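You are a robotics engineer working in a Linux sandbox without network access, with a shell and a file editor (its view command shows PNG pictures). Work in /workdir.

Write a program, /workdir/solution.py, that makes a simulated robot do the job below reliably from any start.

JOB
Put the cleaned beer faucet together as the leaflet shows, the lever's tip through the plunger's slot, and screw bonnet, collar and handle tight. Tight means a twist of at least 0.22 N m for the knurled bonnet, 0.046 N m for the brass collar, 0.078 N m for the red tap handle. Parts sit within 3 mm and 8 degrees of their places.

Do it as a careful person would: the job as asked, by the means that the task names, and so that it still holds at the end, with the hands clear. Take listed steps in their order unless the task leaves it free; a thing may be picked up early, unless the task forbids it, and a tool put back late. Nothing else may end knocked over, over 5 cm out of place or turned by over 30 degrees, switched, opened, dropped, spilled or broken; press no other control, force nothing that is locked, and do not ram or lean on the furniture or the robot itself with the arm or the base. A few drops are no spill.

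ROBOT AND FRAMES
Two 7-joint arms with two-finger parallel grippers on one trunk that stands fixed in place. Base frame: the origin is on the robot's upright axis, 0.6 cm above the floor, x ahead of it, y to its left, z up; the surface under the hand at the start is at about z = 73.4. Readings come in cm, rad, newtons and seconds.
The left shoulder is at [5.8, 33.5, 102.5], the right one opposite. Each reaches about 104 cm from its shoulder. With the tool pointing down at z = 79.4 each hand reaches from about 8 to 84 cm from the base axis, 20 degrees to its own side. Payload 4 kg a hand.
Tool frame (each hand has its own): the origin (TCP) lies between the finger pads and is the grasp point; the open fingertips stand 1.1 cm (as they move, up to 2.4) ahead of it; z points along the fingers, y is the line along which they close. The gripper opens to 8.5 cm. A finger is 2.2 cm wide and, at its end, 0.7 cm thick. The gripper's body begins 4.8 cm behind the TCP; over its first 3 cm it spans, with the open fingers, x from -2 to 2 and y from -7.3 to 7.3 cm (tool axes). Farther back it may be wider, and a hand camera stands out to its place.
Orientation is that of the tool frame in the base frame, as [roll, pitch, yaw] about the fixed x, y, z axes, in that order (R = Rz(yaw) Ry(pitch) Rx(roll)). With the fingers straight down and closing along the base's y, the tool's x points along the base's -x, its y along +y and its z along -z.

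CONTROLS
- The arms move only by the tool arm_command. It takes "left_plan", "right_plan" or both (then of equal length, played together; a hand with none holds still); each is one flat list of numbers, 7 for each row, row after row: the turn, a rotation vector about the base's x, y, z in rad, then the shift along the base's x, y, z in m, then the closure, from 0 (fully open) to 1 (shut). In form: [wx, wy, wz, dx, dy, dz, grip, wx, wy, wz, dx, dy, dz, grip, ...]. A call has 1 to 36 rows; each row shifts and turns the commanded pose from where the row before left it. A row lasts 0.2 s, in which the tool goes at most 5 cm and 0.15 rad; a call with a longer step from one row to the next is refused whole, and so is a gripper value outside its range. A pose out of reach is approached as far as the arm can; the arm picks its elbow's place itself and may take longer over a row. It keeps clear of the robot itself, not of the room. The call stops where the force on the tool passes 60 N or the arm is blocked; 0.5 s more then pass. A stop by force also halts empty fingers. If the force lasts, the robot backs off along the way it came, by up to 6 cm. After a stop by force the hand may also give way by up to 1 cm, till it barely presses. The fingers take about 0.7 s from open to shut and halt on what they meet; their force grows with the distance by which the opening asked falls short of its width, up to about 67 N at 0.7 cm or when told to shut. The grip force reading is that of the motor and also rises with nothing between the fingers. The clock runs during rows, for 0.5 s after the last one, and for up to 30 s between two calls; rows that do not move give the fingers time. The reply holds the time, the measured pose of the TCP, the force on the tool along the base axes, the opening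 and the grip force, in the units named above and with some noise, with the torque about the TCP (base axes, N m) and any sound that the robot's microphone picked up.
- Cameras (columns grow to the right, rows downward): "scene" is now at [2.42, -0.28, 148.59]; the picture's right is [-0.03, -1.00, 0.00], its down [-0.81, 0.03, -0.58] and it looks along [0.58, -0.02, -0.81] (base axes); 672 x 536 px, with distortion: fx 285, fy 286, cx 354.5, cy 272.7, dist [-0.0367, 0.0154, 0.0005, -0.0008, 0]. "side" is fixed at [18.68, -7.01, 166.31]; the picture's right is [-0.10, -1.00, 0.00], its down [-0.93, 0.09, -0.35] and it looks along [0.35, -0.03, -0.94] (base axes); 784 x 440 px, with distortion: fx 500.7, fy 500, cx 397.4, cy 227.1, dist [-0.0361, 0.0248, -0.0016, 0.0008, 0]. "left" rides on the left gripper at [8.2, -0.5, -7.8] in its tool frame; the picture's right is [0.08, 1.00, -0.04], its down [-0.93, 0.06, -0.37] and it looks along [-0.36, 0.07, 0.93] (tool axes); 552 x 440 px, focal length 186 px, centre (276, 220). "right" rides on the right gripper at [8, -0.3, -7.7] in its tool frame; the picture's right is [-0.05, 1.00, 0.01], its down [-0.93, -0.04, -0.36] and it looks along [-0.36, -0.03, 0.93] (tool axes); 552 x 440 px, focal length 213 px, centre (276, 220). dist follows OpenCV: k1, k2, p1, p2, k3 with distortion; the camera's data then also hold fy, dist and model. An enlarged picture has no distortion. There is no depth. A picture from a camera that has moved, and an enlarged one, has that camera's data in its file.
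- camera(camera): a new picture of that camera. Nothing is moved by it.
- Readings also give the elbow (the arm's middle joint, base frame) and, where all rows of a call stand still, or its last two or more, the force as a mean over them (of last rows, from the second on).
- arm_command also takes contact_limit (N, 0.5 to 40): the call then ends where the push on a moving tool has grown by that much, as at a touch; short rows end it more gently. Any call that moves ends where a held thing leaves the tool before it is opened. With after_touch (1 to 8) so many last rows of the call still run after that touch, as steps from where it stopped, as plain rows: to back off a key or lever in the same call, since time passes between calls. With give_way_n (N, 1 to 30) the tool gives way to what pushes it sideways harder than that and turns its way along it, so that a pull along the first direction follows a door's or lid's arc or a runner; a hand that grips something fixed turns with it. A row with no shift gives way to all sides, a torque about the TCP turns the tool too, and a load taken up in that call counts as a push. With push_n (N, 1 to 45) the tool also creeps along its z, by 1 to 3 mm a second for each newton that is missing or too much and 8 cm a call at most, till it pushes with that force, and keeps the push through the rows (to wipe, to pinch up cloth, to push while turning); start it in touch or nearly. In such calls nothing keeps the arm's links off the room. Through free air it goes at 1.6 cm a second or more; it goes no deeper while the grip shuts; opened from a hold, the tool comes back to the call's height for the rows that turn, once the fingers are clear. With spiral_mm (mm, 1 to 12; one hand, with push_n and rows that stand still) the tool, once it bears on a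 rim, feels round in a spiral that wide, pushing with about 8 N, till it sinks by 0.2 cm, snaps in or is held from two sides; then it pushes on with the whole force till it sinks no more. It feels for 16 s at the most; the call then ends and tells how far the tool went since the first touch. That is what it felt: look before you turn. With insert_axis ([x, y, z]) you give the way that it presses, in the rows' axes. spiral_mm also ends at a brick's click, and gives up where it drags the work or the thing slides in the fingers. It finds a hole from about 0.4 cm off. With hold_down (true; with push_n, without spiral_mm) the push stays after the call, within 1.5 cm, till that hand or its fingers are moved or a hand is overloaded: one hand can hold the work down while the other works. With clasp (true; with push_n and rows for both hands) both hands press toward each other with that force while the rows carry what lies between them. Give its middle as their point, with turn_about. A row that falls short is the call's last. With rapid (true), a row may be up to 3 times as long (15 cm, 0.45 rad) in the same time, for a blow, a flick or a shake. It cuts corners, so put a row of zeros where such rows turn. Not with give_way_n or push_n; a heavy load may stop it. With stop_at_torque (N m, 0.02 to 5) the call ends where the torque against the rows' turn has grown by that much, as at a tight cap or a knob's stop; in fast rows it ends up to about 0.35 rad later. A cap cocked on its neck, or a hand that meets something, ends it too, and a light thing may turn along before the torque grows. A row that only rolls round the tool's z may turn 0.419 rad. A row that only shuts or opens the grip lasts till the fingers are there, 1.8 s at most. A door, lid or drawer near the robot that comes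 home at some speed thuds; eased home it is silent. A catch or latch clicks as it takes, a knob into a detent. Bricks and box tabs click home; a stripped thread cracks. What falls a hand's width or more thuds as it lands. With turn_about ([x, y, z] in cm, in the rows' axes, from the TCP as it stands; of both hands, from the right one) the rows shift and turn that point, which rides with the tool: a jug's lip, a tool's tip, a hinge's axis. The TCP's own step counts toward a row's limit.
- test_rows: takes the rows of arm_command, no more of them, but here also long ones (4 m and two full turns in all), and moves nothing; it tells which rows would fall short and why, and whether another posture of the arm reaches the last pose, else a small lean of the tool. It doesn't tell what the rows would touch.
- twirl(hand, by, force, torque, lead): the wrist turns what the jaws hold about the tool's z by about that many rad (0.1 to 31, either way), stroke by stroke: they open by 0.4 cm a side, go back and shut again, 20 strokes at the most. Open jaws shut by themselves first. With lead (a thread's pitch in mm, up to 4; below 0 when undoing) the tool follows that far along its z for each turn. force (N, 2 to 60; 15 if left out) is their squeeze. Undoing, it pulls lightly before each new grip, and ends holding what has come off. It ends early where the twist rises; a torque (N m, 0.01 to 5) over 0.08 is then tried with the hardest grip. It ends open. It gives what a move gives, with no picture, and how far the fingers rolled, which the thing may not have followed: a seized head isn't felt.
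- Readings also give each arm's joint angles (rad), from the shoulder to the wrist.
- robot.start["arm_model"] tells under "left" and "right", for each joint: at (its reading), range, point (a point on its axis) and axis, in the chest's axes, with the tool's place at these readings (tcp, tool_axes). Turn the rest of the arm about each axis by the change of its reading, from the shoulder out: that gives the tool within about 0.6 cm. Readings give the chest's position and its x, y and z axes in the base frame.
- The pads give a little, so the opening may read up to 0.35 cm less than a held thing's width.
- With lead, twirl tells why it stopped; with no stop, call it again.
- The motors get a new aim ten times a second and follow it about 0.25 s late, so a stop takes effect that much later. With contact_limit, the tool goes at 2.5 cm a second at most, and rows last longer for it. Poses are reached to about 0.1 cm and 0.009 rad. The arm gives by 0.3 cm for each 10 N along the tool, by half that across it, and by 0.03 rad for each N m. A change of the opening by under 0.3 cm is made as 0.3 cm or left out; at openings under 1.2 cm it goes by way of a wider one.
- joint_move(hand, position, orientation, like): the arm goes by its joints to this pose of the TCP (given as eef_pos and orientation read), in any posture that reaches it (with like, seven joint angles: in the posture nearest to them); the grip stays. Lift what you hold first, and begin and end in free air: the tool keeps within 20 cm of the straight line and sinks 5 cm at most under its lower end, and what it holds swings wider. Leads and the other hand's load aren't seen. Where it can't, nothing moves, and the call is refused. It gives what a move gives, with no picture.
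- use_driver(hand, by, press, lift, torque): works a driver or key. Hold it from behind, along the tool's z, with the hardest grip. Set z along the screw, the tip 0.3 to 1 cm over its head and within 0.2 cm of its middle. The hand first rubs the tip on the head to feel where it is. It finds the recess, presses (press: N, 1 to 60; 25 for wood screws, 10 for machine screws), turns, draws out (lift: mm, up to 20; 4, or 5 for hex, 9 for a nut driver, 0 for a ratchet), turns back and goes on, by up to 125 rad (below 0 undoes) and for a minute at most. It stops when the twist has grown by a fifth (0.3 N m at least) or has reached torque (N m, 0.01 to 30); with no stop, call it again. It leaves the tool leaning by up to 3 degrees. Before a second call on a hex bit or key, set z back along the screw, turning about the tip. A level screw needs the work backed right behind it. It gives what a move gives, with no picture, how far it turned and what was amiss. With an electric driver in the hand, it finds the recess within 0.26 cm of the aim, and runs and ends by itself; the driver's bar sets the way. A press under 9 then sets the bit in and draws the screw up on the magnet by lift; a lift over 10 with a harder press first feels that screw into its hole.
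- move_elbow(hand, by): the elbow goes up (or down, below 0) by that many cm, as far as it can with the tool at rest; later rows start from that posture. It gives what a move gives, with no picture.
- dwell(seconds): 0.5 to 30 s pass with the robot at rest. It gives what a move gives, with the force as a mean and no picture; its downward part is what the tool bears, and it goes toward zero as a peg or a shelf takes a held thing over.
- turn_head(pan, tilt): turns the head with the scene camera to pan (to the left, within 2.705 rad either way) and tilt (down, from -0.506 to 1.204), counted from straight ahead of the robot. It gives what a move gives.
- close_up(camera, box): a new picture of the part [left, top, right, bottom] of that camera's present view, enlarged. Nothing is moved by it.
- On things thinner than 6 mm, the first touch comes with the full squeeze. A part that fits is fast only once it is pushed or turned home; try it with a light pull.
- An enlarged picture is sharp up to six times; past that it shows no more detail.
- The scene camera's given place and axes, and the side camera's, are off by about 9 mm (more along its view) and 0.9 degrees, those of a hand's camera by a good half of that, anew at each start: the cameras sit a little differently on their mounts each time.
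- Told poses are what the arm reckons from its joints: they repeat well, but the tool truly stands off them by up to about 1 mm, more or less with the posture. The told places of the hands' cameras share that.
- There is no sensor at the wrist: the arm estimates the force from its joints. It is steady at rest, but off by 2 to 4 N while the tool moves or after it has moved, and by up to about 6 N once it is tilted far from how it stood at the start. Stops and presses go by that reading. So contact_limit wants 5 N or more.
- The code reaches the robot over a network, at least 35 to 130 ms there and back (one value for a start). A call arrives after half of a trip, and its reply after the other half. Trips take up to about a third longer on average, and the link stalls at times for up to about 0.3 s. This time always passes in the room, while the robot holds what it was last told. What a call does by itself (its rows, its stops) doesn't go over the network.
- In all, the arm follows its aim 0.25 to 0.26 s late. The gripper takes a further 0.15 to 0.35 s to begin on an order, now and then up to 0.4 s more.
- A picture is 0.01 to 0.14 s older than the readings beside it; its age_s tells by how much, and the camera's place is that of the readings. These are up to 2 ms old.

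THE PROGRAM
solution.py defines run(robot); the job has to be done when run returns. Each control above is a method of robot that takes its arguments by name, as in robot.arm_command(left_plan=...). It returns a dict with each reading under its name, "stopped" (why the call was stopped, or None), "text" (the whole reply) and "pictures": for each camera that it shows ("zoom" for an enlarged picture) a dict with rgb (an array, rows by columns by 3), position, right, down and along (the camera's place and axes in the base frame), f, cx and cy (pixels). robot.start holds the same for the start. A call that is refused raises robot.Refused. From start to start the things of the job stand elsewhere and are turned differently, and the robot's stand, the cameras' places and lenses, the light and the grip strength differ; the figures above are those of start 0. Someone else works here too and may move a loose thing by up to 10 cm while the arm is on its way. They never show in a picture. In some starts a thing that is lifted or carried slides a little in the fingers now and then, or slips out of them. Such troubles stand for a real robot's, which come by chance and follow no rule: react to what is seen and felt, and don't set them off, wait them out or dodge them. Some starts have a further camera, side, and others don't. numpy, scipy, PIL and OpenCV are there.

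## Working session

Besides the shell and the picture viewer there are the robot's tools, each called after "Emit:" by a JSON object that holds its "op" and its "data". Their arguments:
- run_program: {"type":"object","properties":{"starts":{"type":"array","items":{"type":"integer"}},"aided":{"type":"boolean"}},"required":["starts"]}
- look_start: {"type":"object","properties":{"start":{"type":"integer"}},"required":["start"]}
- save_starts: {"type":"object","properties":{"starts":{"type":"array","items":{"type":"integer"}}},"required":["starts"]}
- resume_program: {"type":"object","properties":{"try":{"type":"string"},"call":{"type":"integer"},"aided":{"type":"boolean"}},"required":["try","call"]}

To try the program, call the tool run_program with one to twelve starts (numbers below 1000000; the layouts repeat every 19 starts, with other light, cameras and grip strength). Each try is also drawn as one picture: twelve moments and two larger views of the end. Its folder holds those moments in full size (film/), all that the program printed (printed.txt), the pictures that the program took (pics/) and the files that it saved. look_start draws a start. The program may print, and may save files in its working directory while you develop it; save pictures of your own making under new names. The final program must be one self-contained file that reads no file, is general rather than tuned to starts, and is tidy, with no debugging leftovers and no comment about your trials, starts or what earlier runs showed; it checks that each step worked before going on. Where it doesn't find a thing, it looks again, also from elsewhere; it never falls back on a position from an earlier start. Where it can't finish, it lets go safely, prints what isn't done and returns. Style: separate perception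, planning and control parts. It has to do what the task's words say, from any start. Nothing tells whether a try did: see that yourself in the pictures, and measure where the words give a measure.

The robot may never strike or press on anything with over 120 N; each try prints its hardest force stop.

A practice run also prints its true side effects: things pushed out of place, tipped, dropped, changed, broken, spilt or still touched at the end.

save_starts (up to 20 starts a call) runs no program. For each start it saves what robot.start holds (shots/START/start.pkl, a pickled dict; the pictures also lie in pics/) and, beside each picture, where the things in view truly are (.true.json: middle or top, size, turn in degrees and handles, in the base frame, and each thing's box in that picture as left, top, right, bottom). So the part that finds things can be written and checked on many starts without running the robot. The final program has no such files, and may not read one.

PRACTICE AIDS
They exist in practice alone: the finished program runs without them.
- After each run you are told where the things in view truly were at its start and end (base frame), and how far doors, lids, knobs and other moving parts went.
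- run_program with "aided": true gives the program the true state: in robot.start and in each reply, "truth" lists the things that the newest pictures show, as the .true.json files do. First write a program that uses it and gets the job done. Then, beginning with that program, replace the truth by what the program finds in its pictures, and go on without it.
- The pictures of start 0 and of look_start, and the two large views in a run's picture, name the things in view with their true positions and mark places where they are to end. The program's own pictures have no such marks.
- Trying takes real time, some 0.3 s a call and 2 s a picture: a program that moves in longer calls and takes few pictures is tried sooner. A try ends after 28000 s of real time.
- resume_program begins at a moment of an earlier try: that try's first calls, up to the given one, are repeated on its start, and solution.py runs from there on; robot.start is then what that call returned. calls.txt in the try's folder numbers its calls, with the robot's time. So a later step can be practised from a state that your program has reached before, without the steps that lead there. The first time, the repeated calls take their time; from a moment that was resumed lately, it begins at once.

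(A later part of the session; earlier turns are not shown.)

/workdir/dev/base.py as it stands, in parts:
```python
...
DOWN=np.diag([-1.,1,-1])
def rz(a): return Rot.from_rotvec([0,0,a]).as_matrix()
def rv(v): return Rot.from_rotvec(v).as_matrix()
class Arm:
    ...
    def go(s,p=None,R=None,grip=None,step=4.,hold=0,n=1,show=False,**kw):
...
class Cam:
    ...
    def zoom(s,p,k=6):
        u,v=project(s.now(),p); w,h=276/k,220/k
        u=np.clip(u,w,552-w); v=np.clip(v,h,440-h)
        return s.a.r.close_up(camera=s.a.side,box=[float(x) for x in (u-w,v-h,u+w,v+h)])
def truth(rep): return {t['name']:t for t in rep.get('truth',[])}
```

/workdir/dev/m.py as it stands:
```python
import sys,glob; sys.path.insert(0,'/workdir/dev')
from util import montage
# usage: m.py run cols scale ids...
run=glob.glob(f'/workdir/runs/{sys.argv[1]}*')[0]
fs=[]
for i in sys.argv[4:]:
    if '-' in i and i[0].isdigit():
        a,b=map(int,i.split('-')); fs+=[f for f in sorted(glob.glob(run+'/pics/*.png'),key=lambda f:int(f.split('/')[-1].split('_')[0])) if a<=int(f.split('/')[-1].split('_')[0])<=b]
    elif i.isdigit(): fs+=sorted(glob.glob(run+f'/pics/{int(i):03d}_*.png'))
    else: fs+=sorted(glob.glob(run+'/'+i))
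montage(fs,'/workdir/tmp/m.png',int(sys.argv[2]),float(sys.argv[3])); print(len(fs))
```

View /workdir/tmp/m1.png

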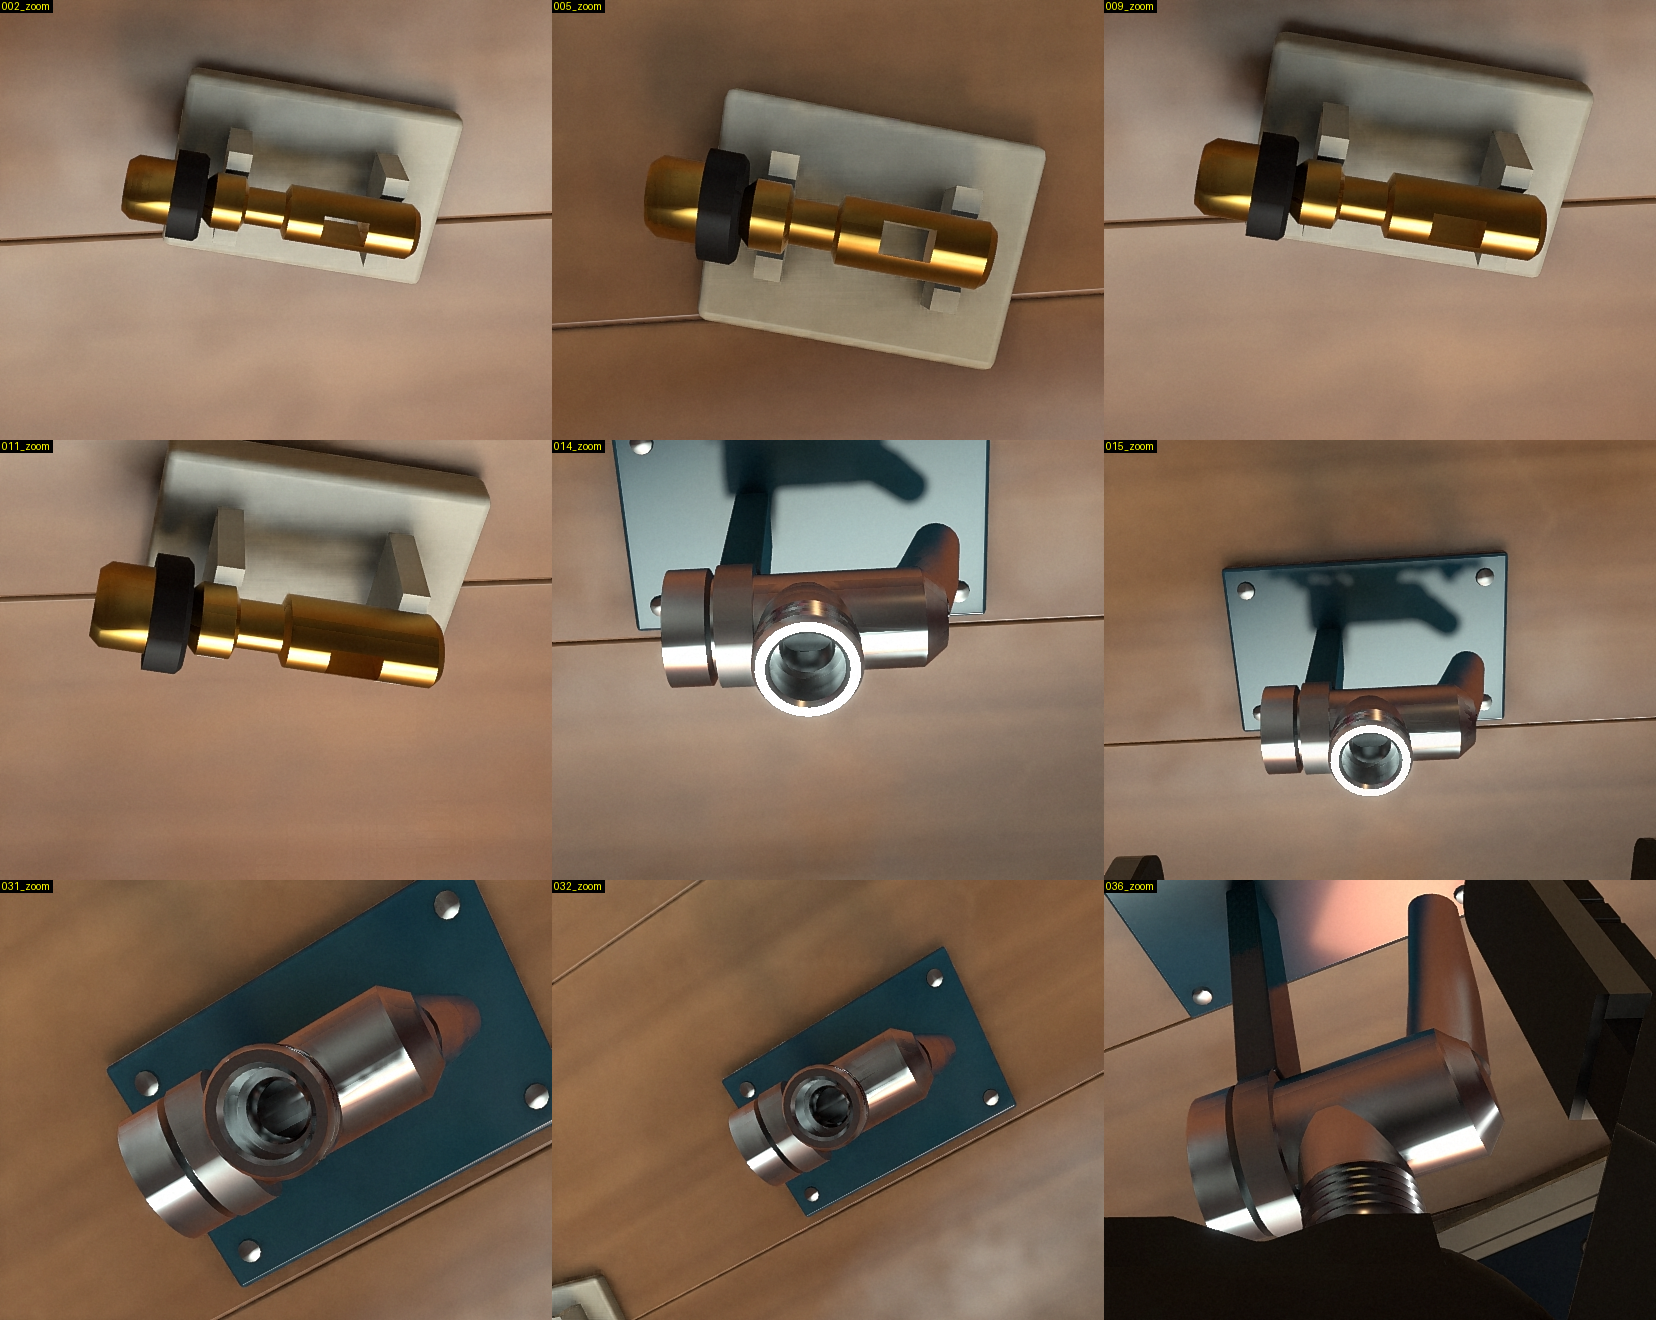

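View /workdir/tmp/m.png

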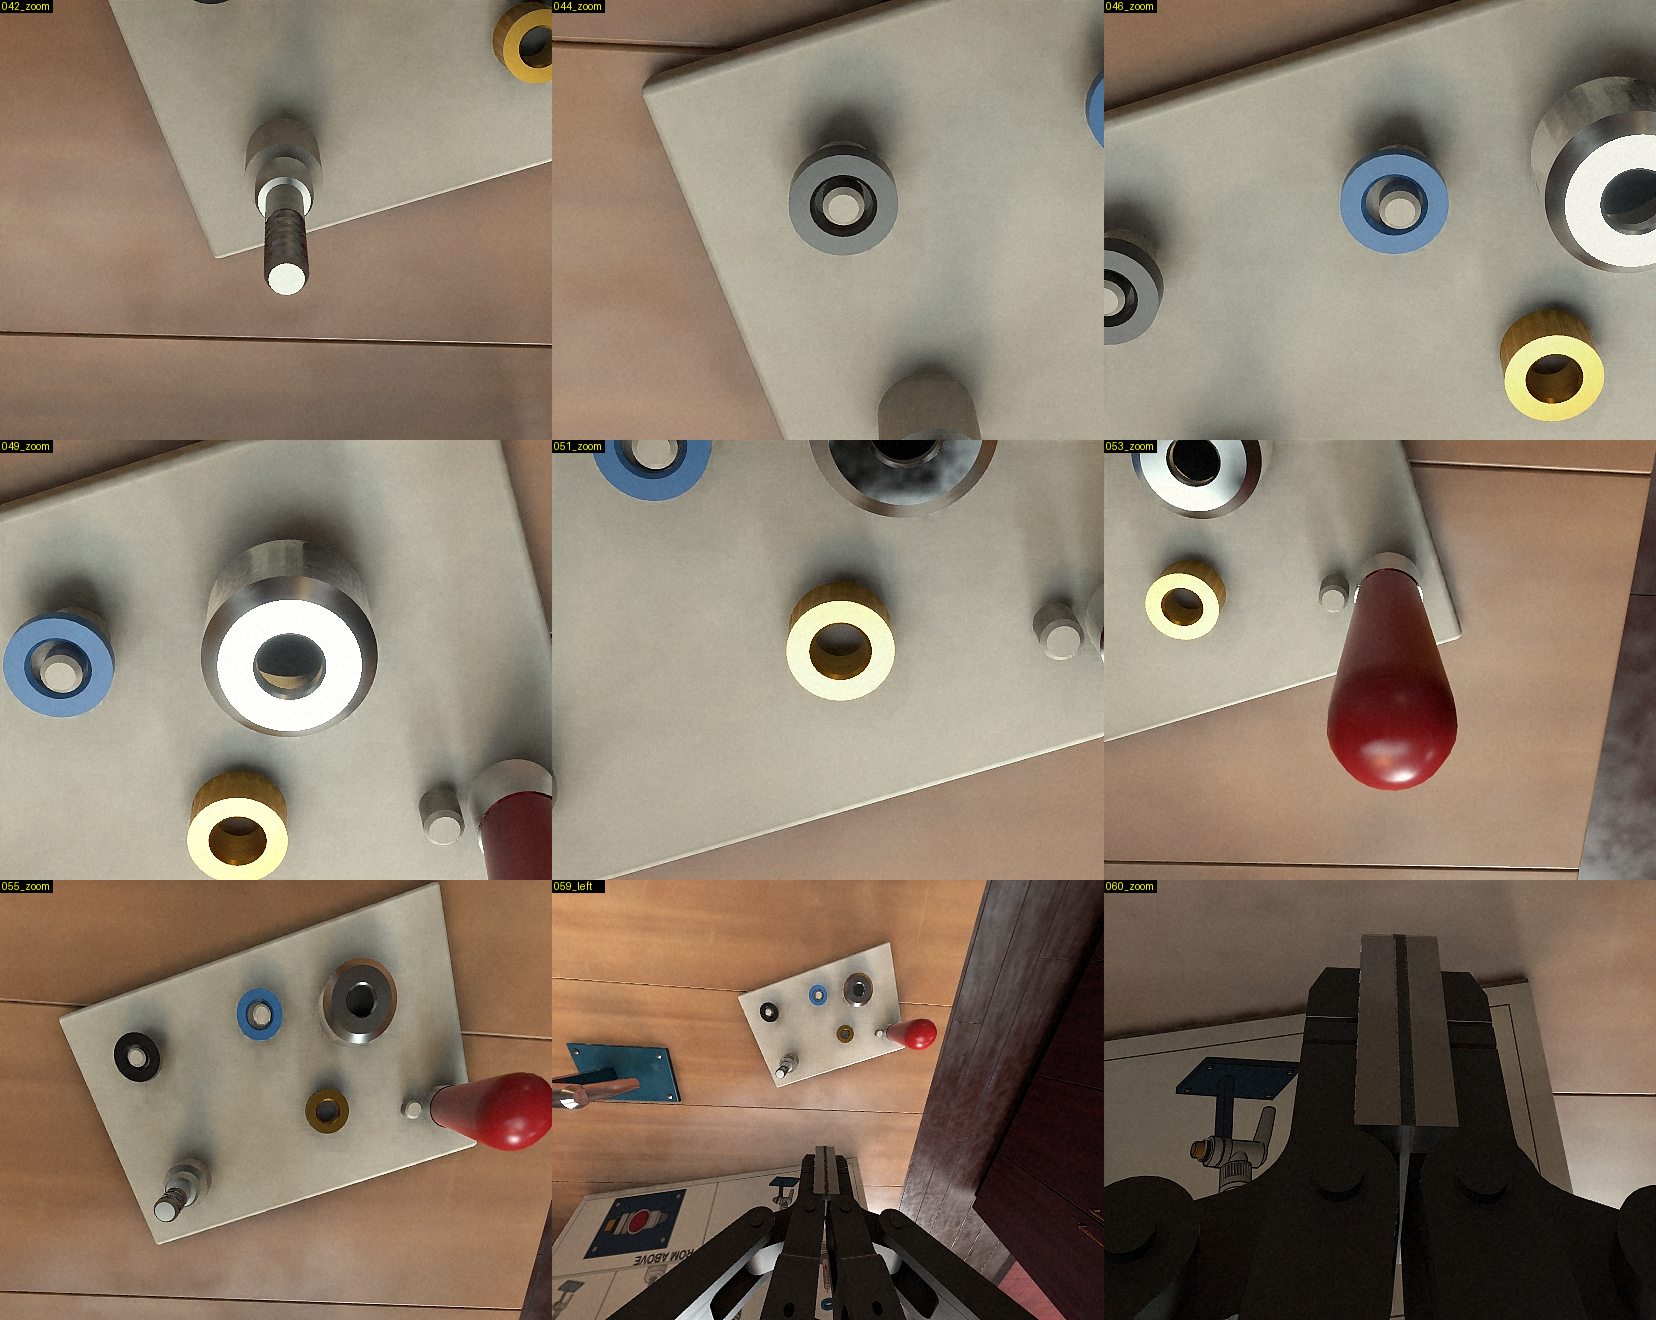

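```bash
cd /workdir; cat > dev/e2.py <<'EOF'
LOG=[]
def shot(cam,p,k,tag):
    r=cam.zoom(p,k); a=cam.a
    LOG.append(dict(tag=tag,side=a.side,pic=r['pictures']['zoom'],p=a.p.copy(),R=a.R.copy(),w=a.w,q=a.rep[a.side+'_joint angles'],other={s:(a.rep[s+'_eef_pos'],a.rep[s+'_orientation'],a.rep[s+'_width']) for s in ('left','right')}))
def G(w): return float(np.clip(1-w/8.5,0,1))
def run(robot):
    L=Arm(robot,'left'); Rr=Arm(robot,'right'); cl=Cam(L); cr=Cam(Rr)
    T=truth(robot.start)
    B=np.array(T['blue friction washer']['centre']); K=np.array(T['black ball washer']['centre'])
    for a,c,home in ((L,cl,[45,35,100]),(Rr,cr,[45,-30,100])):
        a.go([46,-6 if a is L else -22,90],DOWN); a.go(a.cp-[0,0,10],hold=3)
        for w in (8.5,5,2):
            a.go(grip=G(w),hold=4)
            for sg in ((-1,1) if w>3 else (0,)):
                shot(c,a.p+a.R@[0.5,sg*(w/2+.3),0.3],5,'finger')
        a.go(grip=0); a.go(a.cp+[0,0,10])
        for yaw,tx,ty,off in ((0,0,0,(0,0,11)),(0,0,0,(8,0,11)),(0,0,0,(3,7,12)),(0,0,0,(3,-7,12)),(0,0,0,(0,0,20)),(0,.35,0,(0,0,13)),(0,-.35,0,(0,0,13)),(0,0,.3,(0,0,13)),(0,0,-.3,(0,0,13)),(-.8,0,0,(0,0,11)),(-1.6,0,0,(0,0,11)),(-2.4,0,0,(0,0,11)),(-3.1,0,0,(0,0,11)),(-1.5,0,0,(0,0,18))):
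            Rt=rv([tx,ty,0]); M=(B+K)/2
            a.go(M+Rt@np.array(off),Rt@rz(yaw)@DOWN,hold=5); shot(c,M,4.5,'rings')
        a.go(home,DOWN)
    pickle.dump(LOG,open('log_cal.pkl','wb')); LOG.clear()
    SHOW=np.array([[0,0,1.],[-1,0,0],[0,-1,0]]).T
    SHOW=np.c_[[0,0,1.],[-1,0,0],[0,-1,0]]
    for n,tip,d,yaw in (('ball lever',79.2,.85,0),('black ball washer',75.0,1.85,0),('blue friction washer',75.0,1.85,-1.2),('knurled bonnet',75.2,2.95,-1.2),('brass collar',74.55,1.85,0.3),('red tap handle',79.8,2.5,-1.2)):
        c=np.array(T[n]['centre']); R=rz(yaw)@DOWN
        L.go([c[0],c[1],90],R,grip=G(d+1.2)); L.go([c[0],c[1],tip+2.38+1],step=2);L.go([c[0],c[1],tip+2.38],step=.5,hold=3); shot(cl,L.p+[0,0,-2.5],5,'pre '+n)
        L.go(grip=G(d-.3),hold=4); shot(cl,L.p+[0,0,-2.5],5,'grip '+n)
        L.go(L.cp+[0,0,3],step=1); L.go([c[0],c[1],95],hold=3); shot(cl,L.p+[0,0,-3],4,'held '+n); print(n,truth(L.rep).get(n))
        L.go(R=rz(-1.57)@DOWN)
        L.go([50,10,95],rv([-1.57,0,0])@rz(-1.57)@DOWN,hold=3)
        q=L.p+L.R@[0,0,2.38+tip-c[2]]
        Rr.go(q+[10,-2,5],DOWN,hold=4); shot(cr,q,5 if tip<77 else 3.5,'side '+n); print(n,truth(Rr.rep).get(n))
        Rr.go(q+[8,-10,0],rv([.5,0,0])@DOWN,hold=4); shot(cr,q,5 if tip<77 else 3.5,'under '+n)
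        Rr.go([52,-20,102],DOWN)
        L.go([c[0],c[1],95],rz(-1.57)@DOWN); L.go(R=R); L.go([c[0],c[1],tip+2.38+3]); L.go([c[0],c[1],tip+2.40],step=.5,hold=2); L.go(grip=G(d+1.2),hold=3); L.go([c[0],c[1],90])
    pickle.dump(LOG,open('log_parts.pkl','wb'))
EOF
cat dev/base.py dev/e2.py > solution.py
```

```text
(no output)
```

Emit:
{"op": "run_program", "data": {"starts": [0], "aided": true}}

```text
start 0: the program ran to its end; ended at 317 s after 214 calls; force stops 1, the hardest at 66 N; side effects: faucet handle on the floor; picture: runs/005_start0/film.png
truly, at the start (base frame, cm): valve plunger middle [59.7, -33.6, 75.8], turned -103.0 degrees; ball lever middle [54.0, 7.2, 77.5], turned -69.0 degrees; black ball washer middle [48.8, 5.1, 75.4], turned -57.0 degrees; blue friction washer middle [46.8, 10.1, 75.3], turned -65.0 degrees; knurled bonnet middle [46.1, 14.1, 75.3], turned -115.0 degrees; brass collar middle [50.4, 13.4, 74.6], turned 43.0 degrees; red tap handle middle [49.7, 18.8, 78.2], turned 97.0 degrees; plunger rest middle [59.9, -32.7, 74.5], turned -103.0 degrees; drying board middle [49.4, 11.2, 74.7], turned -69.0 degrees; faucet leaflet middle [82.7, -1.8, 87.2], turned -78.0 degrees
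truly, at the end (base frame, cm): valve plunger middle [59.7, -33.6, 75.8], turned -103.0 degrees; ball lever middle [54.0, 7.1, 77.5], turned -69.0 degrees; black ball washer middle [48.9, 5.0, 75.4], turned -70.0 degrees; blue friction washer middle [46.7, 10.2, 75.3], turned -66.0 degrees; knurled bonnet middle [44.3, 15.2, 75.3], turned -109.0 degrees; brass collar middle [50.4, 13.0, 74.6], turned 45.0 degrees; red tap handle middle [37.3, 31.1, 0.4], turned 88.0 degrees; drying board middle [49.4, 11.2, 74.7], turned -68.0 degrees; plunger rest middle [59.9, -32.7, 74.5], turned -103.0 degrees; faucet leaflet middle [82.7, -1.8, 87.2], turned -78.0 degrees

left t 287.8 p [49.04 19.22 82.96] err [-0.66  0.42 -0.22] [0.18  0.108 0.282] f [-0.7 -1.6  3. ] m [ 0.35 -0.05  0.1 ] w 3.71 0.1 None
left t 289.4 p [49.05 19.18 81.94] err [-0.65  0.38 -0.24] [0.181 0.106 0.282] f [-2.6 -1.3  3.1] m [ 0.31 -0.34  0.17] w 3.71 0.1 None
left t 291.6 p [49.06 19.19 81.95] err [-0.64  0.39 -0.23] [0.181 0.106 0.282] f [-2.7 -1.3  3. ] m [ 0.33 -0.33  0.18] w 2.41 18.7 None
left t 292.8 p [49.05 19.19 84.93] err [-0.65  0.39 -0.25] [0.181 0.106 0.282] f [-1.   0.1 -0.7] m [ 0.   -0.05 -0.01] w 2.41 18.6 None
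left t 294.6 p [49.08 19.13 94.76] err [-0.62  0.33 -0.24] [0.181 0.106 0.282] f [-1.6 -1.8 -0.2] m [ 0.46 -0.16 -0.02] w 2.41 18.4 None
red tap handle {'name': 'red tap handle', 'centre': [49.6, 18.7, 91.0], 'size': [2.5, 2.5, 8.0], 'yaw': 93.0, 'tilt': 3, 'foot_top_z': [86.9, 95.1]}
left t 296.0 p [48.98 19.18 94.68] err [-0.72  0.38 -0.32] [0.204 0.033 0.28 ] f [-0.7 -0.4 -0.5] m [ 0.27 -0.02  0.07] w 2.41 18.8 None
left t 297.9 p [49.07 14.51 94.78] err [-0.93  4.51 -0.22] [0.924 0.292 0.079] f [-0.3 -0.8  0. ] m [0.43 0.14 0.09] w 2.41 18.2 None
right t 301.0 p [58.74 10.04 96.6 ] err [-0.099 -0.074 -0.011] [ 0.006 -0.003  0.004] f [-0.4 -0.8  0.7] m [ 0.08 -0.14 -0.11] w 8.47 0.1 None
red tap handle {'name': 'red tap handle', 'centre': [49.4, 11.3, 92.7], 'size': [2.5, 2.5, 8.0], 'yaw': 64.0, 'tilt': 48, 'foot_top_z': [88.8, 96.6]}
right t 303.5 p [56.71  2.02 91.63] err [-0.129 -0.094  0.019] [ 0.01  -0.002  0.002] f [ 0.9 -2.6  1.6] m [ 0.15  0.08 -0.01] w 8.47 0.1 None
right t 306.3 p [ 51.86 -20.02 101.96] err [-0.14 -0.02 -0.04] [ 0.009 -0.004  0.   ] f [1.5 0.3 0.3] m [-0.01  0.07 -0.15] w 8.47 0.1 None
left t 308.6 p [48.66 20.02 94.68] err [-1.04  1.22 -0.32] [0.336 0.004 0.296] f [-0.7  0.8 -0.3] m [-0.09 -0.16 -0.02] w 2.41 18.2 None
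left t 309.8 p [48.7  19.99 94.67] err [-1.    1.19 -0.33] [0.311 0.13  0.299] f [-0.6 -0.8 -1.5] m [ 0.41 -0.07 -0.09] w 2.41 18.7 None
left t 311.7 p [48.68 19.99 84.92] err [-1.02  1.19 -0.26] [0.308 0.128 0.296] f [-1.4 -2.3  0.6] m [ 0.28 -0.13 -0.05] w 2.41 18.7 None
left t 313.8 p [48.72 20.   82.05] err [-0.98  1.2  -0.15] [0.308 0.128 0.296] f [-0.7 -1.   6.1] m [ 0.19 -0.13 -0.1 ] w 2.41 18.5 None
left t 315.6 p [48.73 19.97 81.94] err [-0.97  1.17 -0.26] [0.308 0.128 0.296] f [-1.  -1.2  3.3] m [ 0.27 -0.1  -0.07] w 3.71 0.3 None
left t 317.3 p [48.7  19.97 89.57] err [-1.    1.17 -0.43] [0.31  0.129 0.296] f [-1.  -1.7  2.3] m [ 0.36 -0.27  0.01] w 3.71 0.0 None
```

```bash
cd /workdir; ls runs/005_start0;  ls runs/005_start0/pics | grep png | tr '\n' ' '; grep -v "None$" runs/005_start0/printed.txt | cut -c1-250
```

```text
calls.txt
film
film.png
log_cal.pkl
log_parts.pkl
pics
printed.txt
solution.py
000_left.png 000_right.png 000_scene.png 000_side.png 005_zoom.png 006_zoom.png 008_zoom.png 009_zoom.png 012_zoom.png 017_zoom.png 019_zoom.png 021_zoom.png 024_zoom.png 026_zoom.png 028_zoom.png 031_zoom.png 033_zoom.png 036_zoom.png 038_zoom.png 041_zoom.png 043_zoom.png 045_zoom.png 048_zoom.png 054_zoom.png 055_zoom.png 057_zoom.png 058_zoom.png 061_zoom.png 066_zoom.png 068_zoom.png 070_zoom.png 073_zoom.png 075_zoom.png 077_zoom.png 080_zoom.png 082_zoom.png 085_zoom.png 087_zoom.png 090_zoom.png 092_zoom.png 095_zoom.png 097_zoom.png 103_zoom.png 106_zoom.png 109_zoom.png 115_zoom.png 117_zoom.png 130_zoom.png 133_zoom.png 136_zoom.png 141_zoom.png 143_zoom.png 156_zoom.png 158_zoom.png 162_zoom.png 166_zoom.png 169_zoom.png 181_zoom.png 184_zoom.png 187_zoom.png 191_zoom.png 193_zoom.png 206_zoom.png 208_zoom.png 211_zoom.png 216_zoom.png 218_zoom.png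 231_zoom.png 233_zoom.png 236_zoom.png 240_zoom.png 242_zoom.png ball lever {'name': 'ball lever', 'centre': [54.0, 7.2, 91.0], 'size': [1.4, 1.4, 6.4], 'yaw': -69.0, 'tilt': 0, 'foot_top_z': [87.8, 94.1]}
ball lever {'name': 'ball lever', 'centre': [50.1, 5.9, 94.9], 'size': [1.4, 1.4, 6.4], 'yaw': -180.0, 'tilt': 90, 'foot_top_z': [93.9, 95.8]}
black ball washer {'name': 'black ball washer', 'centre': [48.7, 5.1, 93.0], 'size': [1.8, 1.9, 0.5], 'yaw': -70.0, 'tilt': 0, 'foot_top_z': [92.8, 93.3]}
black ball washer {'name': 'black ball washer', 'centre': [50.1, 8.1, 94.8], 'size': [1.8, 1.9, 0.5], 'yaw': -180.0, 'tilt': 90, 'foot_top_z': [93.6, 96.0]}
left t 184.9 p [46.81 10.11 79.72] err [ 0.01  0.01 -0.66] [-0.003 -0.001  1.602] f [-0.1 -1.7 -0.3] m [ 0.3   0.01 -0.1 ] w 1.36 0.1 stopped in row 3 (left hand): the held thing left the tool; the commanded pose is now the measured one
blue friction washer {'name': 'blue friction washer', 'centre': [46.7, 10.3, 75.3], 'size': [1.8, 1.9, 0.3], 'yaw': -66.0, 'tilt': 0, 'foot_top_z': [75.1, 75.4]}
blue friction washer {'name': 'blue friction washer', 'centre': [46.7, 10.3, 75.3], 'size': [1.8, 1.9, 0.3], 'yaw': -66.0, 'tilt': 0, 'foot_top_z': [75.1, 75.4]}
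knurled bonnet {'name': 'knurled bonnet', 'centre': [45.5, 13.7, 92.7], 'size': [2.9, 3.0, 2.2], 'yaw': -108.0, 'tilt': 0, 'foot_top_z': [91.6, 93.8]}
knurled bonnet {'name': 'knurled bonnet', 'centre': [46.7, 10.8, 93.4], 'size': [2.9, 3.0, 2.2], 'yaw': -135.0, 'tilt': 37, 'foot_top_z': [91.3, 95.5]}
left t 251.2 p [48.91 14.08 80.01] err [-1.49  0.68  3.08] [-0.027  0.411  0.128] f [-1.3 -3.6  5.7] m [ 0.66 -0.25 -0.1 ] w 2.99 0.6 stopped in row 3 (left hand): the force on the tool passed its limit at 66 N (the readings are from after the stop);
brass collar {'name': 'brass collar', 'centre': [50.4, 13.3, 74.6], 'size': [1.8, 1.9, 1.0], 'yaw': 43.0, 'tilt': 0, 'foot_top_z': [74.1, 75.1]}
brass collar {'name': 'brass collar', 'centre': [50.4, 13.3, 74.6], 'size': [1.8, 1.9, 1.0], 'yaw': 43.0, 'tilt': 0, 'foot_top_z': [74.1, 75.1]}
red tap handle {'name': 'red tap handle', 'centre': [49.6, 18.7, 91.0], 'size': [2.5, 2.5, 8.0], 'yaw': 93.0, 'tilt': 3, 'foot_top_z': [86.9, 95.1]}
red tap handle {'name': 'red tap handle', 'centre': [49.4, 11.3, 92.7], 'size': [2.5, 2.5, 8.0], 'yaw': 64.0, 'tilt': 48, 'foot_top_z': [88.8, 96.6]}
```

```bash
cd /workdir; sed -n '1,100p' runs/005_start0/printed.txt | sed 's/ m \[[^]]*\]//' | cut -c1-150 | awk 'NR<24 || (NR>42 && NR<86)'; python3 dev/m.py 005 5 0.72 103-143 181-193 231-242
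```

```text
left t 2.9 p [46.02 -5.98 89.98] err [ 0.02  0.02 -0.02] [-0.002 -0.002  0.   ] f [-1.  -1.1  1.3] w 8.53 0.1 None
left t 5.5 p [46.07 -6.02 79.96] err [ 0.07 -0.02 -0.04] [-0.001 -0.002  0.   ] f [ 0.4 -0.7  1.6] w 8.53 0.1 None
left t 7.0 p [46.07 -6.02 79.97] err [ 0.07 -0.02 -0.03] [-0.002 -0.002  0.   ] f [ 0.4 -0.7  1.6] w 8.53 0.0 None
left t 9.1 p [46.07 -6.02 79.97] err [ 0.07 -0.02 -0.03] [-0.002 -0.002  0.   ] f [ 0.4 -0.7  1.5] w 5.03 0.1 None
left t 11.2 p [46.07 -6.02 79.97] err [ 0.07 -0.02 -0.03] [-0.002 -0.002  0.   ] f [ 0.3 -0.7  1.6] w 2.04 0.1 None
left t 13.0 p [46.07 -6.02 79.97] err [ 0.07 -0.02 -0.03] [-0.002 -0.002  0.   ] f [ 0.3 -0.7  1.6] w 8.53 0.1 None
left t 14.3 p [46.   -6.04 90.03] err [ 0.   -0.04  0.03] [-0.002 -0.002  0.   ] f [ 1.3 -0.8 -0.8] w 8.53 0.0 None
left t 16.7 p [47.85  7.56 86.36] err [ 0.05 -0.04  0.01] [-0.002 -0.002  0.   ] f [-0.1 -2.5  0.5] w 8.53 0.1 None
left t 18.7 p [55.84  7.64 86.35] err [0.04 0.04 0.  ] [-0.002 -0.002  0.   ] f [ 0.7 -0.8  1.2] w 8.53 0.0 None
left t 20.9 p [50.78 14.58 87.29] err [-0.02 -0.02 -0.06] [-0.002 -0.002  0.002] f [ 0.4 -1.8  0.2] w 8.53 0.2 None
left t 23.4 p [50.77  0.58 87.37] err [-0.03 -0.02  0.02] [-0.002 -0.002  0.   ] f [-0.3 -0.5  2. ] w 8.53 0.0 None
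left t 25.6 p [47.78  7.55 95.31] err [-0.02 -0.05 -0.04] [-0.002 -0.002  0.   ] f [-0.4  0.2  0.4] w 8.53 0.0 None
left t 27.8 p [47.8   3.13 87.58] err [ 0.    -0.012  0.018] [-0.     0.002 -0.002] f [-1.2  0.   1.9] w 8.53 0.1 None
left t 30.4 p [47.78 12.02 87.55] err [-0.02  -0.038 -0.012] [-0.001 -0.002  0.002] f [-0.4 -2.4 -0.9] w 8.53 0.1 None
left t 32.8 p [51.69  7.56 87.74] err [ 0.048 -0.04  -0.029] [-0.002 -0.002 -0.001] f [-0.9 -1.4  2.9] w 8.53 0.0 None
left t 35.5 p [43.94  7.53 87.71] err [-0.018 -0.07  -0.059] [0.001 0.003 0.005] f [ 0.5 -0.3 -1.7] w 8.53 0.0 None
left t 38.5 p [47.82  7.55 86.32] err [ 0.02 -0.05 -0.03] [-0.004  0.001  0.   ] f [-1.8  0.   0.8] w 8.53 0.1 None
left t 40.9 p [47.79  7.54 86.35] err [-0.01 -0.06  0.  ] [-0.001  0.001  0.106] f [ 1.8 -0.7  0. ] w 8.53 0.0 None
left t 41.7 p [47.79  7.54 86.35] err [-0.01 -0.06  0.  ] [0.    0.    0.899] f [ 1.5 -0.6 -0.4] w 8.53 0.1 None
left t 42.6 p [47.79  7.54 86.35] err [-0.01 -0.06  0.  ] [0.    0.    1.599] f [ 1.4 -0.6 -0.4] w 8.53 0.1 None
left t 46.6 p [47.74  7.55 93.27] err [-0.06 -0.05 -0.08] [-0.006 -0.001  1.598] f [-0.9 -0.3 -1.1] w 8.53 0.1 None
left t 49.4 p [44.93 35.02 99.87] err [-0.07  0.02 -0.13] [-0.006  0.     1.608] f [ 2.2 -4.  -0.9] w 8.53 0.0 None
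right t 50.9 p [ 45.95 -22.03  90.01] err [-0.05 -0.03  0.01] [-0.002  0.005 -0.001] f [ 2.5 -1.7 -1.3] w 8.53 0.0 None
right t 99.7 p [47.74  7.52 93.24] err [-0.06 -0.08 -0.11] [-0.002 -0.002  0.002] f [1.6 0.9 0. ] w 8.47 0.0 None
right t 102.6 p [ 44.93 -30.1   99.89] err [-0.07 -0.1  -0.11] [ 0.004 -0.004  0.   ] f [ 1.1 -2.1 -0.4] w 8.47 0.0 None
left t 105.0 p [53.93  7.07 89.88] err [-0.07 -0.13 -0.12] [-0.002  0.001  1.601] f [-1.2  1.1  1.2] w 2.07 0.2 None
left t 106.3 p [53.97  7.1  82.44] err [-0.03 -0.1  -0.14] [0.001 0.001 1.601] f [ 0.1 -0.6 -0.2] w 2.07 0.0 None
left t 107.9 p [54.    7.08 81.48] err [ 0.   -0.12 -0.1 ] [0.001 0.001 1.601] f [-0.5 -1.5  1.5] w 2.07 0.1 None
left t 109.9 p [54.01  7.08 81.49] err [ 0.01 -0.12 -0.09] [0.001 0.001 1.601] f [-0.6 -1.4  1.4] w 0.88 49.5 None
left t 111.2 p [53.97  7.14 84.46] err [-0.03 -0.06 -0.12] [-0.002  0.001  1.603] f [-0.1 -0.5  0.8] w 0.88 48.4 None
left t 112.9 p [53.97  7.16 94.92] err [-0.03 -0.04 -0.08] [0.001 0.001 1.601] f [-1.7 -1.  -0.1] w 0.88 49.3 None
ball lever {'name': 'ball lever', 'centre': [54.0, 7.2, 91.0], 'size': [1.4, 1.4, 6.4], 'yaw': -69.0, 'tilt': 0, 'foot_top_z': [87.8, 94.1]}
left t 116.1 p [53.96  7.11 94.87] err [-0.04 -0.09 -0.13] [-0.    -0.003  1.6  ] f [ 1.1 -1.4  0.5] w 0.88 49.0 None
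left t 119.7 p [50.03  9.86 94.87] err [ 0.03 -0.14 -0.13] [0.001 1.603 0.004] f [-1.1 -0.5  0.4] w 0.88 49.5 None
right t 123.1 p [60.    3.75 99.85] err [-0.036 -0.03  -0.007] [-0.002 -0.004  0.001] f [ 1.8 -3.  -1.2] w 8.47 0.0 None
ball lever {'name': 'ball lever', 'centre': [50.1, 5.9, 94.9], 'size': [1.4, 1.4, 6.4], 'yaw': -180.0, 'tilt': 90, 'foot_top_z': [93.9, 95.8]}
right t 125.4 p [57.94 -4.24 94.79] err [-0.096 -0.02  -0.067] [ 0.002 -0.002 -0.003] f [ 1.2 -1.3  1.1] w 8.47 0.1 None
right t 127.2 p [ 51.91 -20.11 102.01] err [-0.09 -0.11  0.01] [-0.001 -0.003 -0.002] f [ 2.7 -0.3 -1.3] w 8.47 0.0 None
left t 130.3 p [54.01  7.12 94.92] err [ 0.01 -0.08 -0.08] [-0.     0.     1.602] f [ 0.3 -1.1 -0.2] w 0.88 49.4 None
left t 133.3 p [54.02  7.1  94.82] err [ 0.02 -0.1  -0.18] [0.004 0.002 1.601] f [ 2.3  0.5 -1. ] w 0.88 49.0 None
left t 134.5 p [54.    7.05 84.49] err [ 0.   -0.15 -0.09] [0.004 0.001 1.598] f [ 1.3  0.6 -1.1] w 0.88 49.4 None
left t 136.7 p [53.98  7.08 81.46] err [-0.02 -0.12 -0.14] [ 0.003 -0.     1.598] f [0.5 0.4 2.3] w 0.88 48.6 None
left t 138.4 p [53.98  7.08 81.45] err [-0.02 -0.12 -0.15] [ 0.003 -0.     1.598] f [0.3 0.6 1.2] w 2.04 0.1 None
left t 139.6 p [53.97  7.11 89.88] err [-0.03 -0.09 -0.12] [0.    0.    1.597] f [-0.1 -0.7  0.8] w 2.04 0.1 None
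left t 140.5 p [48.7   5.   89.83] err [-0.1  -0.1  -0.17] [ 0.    -0.003  1.597] f [ 0.1 -1.6  0.6] w 3.03 0.0 None
left t 142.3 p [48.75  5.   78.2 ] err [-0.05 -0.1  -0.18] [ 0.003 -0.     1.597] f [-0.1 -1.8  0.1] w 3.03 0.2 None
left t 143.9 p [48.78  5.04 77.23] err [-0.02 -0.06 -0.15] [ 0.002 -0.001  1.597] f [ 0.3 -1.4  1.4] w 3.03 0.2 None
left t 146.1 p [48.78  5.04 77.24] err [-0.02 -0.06 -0.14] [ 0.002 -0.001  1.597] f [ 0.4 -1.4  1.5] w 1.87 19.6 None
left t 147.3 p [48.83  5.06 80.23] err [ 0.03 -0.04 -0.15] [0.    0.    1.597] f [ 0.6 -1.3 -0.8] w 1.87 18.7 None
left t 149.3 p [48.73  5.01 94.88] err [-0.07 -0.09 -0.12] [0.    0.    1.597] f [-0.5 -0.3 -0.4] w 1.8 15.3 None
black ball washer {'name': 'black ball washer', 'centre': [48.7, 5.1, 93.0], 'size': [1.8, 1.9, 0.5], 'yaw': -70.0, 'tilt': 0, 'foot_top_z': [92.8, 93
left t 152.3 p [48.78  5.   94.86] err [-0.02 -0.1  -0.14] [-0.005  0.     1.605] f [ 0.3 -1.3 -0.7] w 1.8 15.8 None
left t 155.9 p [49.97  9.96 94.83] err [-0.03 -0.04 -0.17] [-0.001  1.601  0.006] f [-2.3 -2.4 -0.3] w 1.8 15.3 None
right t 158.8 p [59.91  5.94 99.77] err [-0.067 -0.04  -0.054] [-0.    -0.002  0.002] f [ 0.6 -0.5 -1.3] w 8.47 0.0 None
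black ball washer {'name': 'black ball washer', 'centre': [50.1, 8.1, 94.8], 'size': [1.8, 1.9, 0.5], 'yaw': -180.0, 'tilt': 90, 'foot_top_z': [93.6, 
right t 161.2 p [57.91 -2.08 94.78] err [-0.067 -0.06  -0.044] [-0.002 -0.003  0.   ] f [ 2.2 -4.3  0.4] w 8.47 0.1 None
right t 163.2 p [ 51.91 -20.1  102.04] err [-0.09 -0.1   0.04] [ 0.002 -0.003  0.002] f [ 0.8  0.5 -2.3] w 8.47 0.0 None
left t 166.3 p [48.83  5.02 94.91] err [ 0.03 -0.08 -0.09] [ 0.001 -0.004  1.602] f [ 0.  -1.8 -0.3] w 1.8 15.5 None
left t 169.3 p [48.81  5.01 94.87] err [ 0.01 -0.09 -0.13] [0.007 0.001 1.601] f [ 0.4 -1.   1. ] w 1.8 15.1 None
left t 170.6 p [48.7   5.02 80.21] err [-0.1  -0.08 -0.17] [ 0.004 -0.002  1.598] f [1.  0.5 0. ] w 1.8 15.7 None
left t 172.8 p [48.73  4.99 77.27] err [-0.07 -0.11 -0.13] [ 0.004 -0.002  1.599] f [0.3 0.1 1.3] w 1.8 15.3 None
left t 174.6 p [48.83  5.   77.23] err [ 0.03 -0.1  -0.17] [ 0.004 -0.002  1.599] f [-1.2  0.7  1.4] w 3.03 0.1 None
left t 175.9 p [48.77  5.01 89.91] err [-0.03 -0.09 -0.09] [ 0.003 -0.     1.599] f [ 1.4  0.2 -0.4] w 3.03 0.1 None
left t 178.3 p [46.78 10.12 89.84] err [-0.02  0.02 -0.16] [-0.001 -0.002  1.6  ] f [ 0.6 -0.7 -1.1] w 3.03 0.0 None
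left t 180.2 p [46.78 10.03 78.15] err [-0.02 -0.07 -0.23] [-0.001 -0.002  1.604] f [0.7 0.7 0.7] w 3.03 0.0 None
left t 181.7 p [46.85  9.91 77.64] err [ 0.05 -0.19  0.26] [ 0.002 -0.007  1.604] f [ 0.5 -1.4  9.2] w 3.03 0.6 None
20
```

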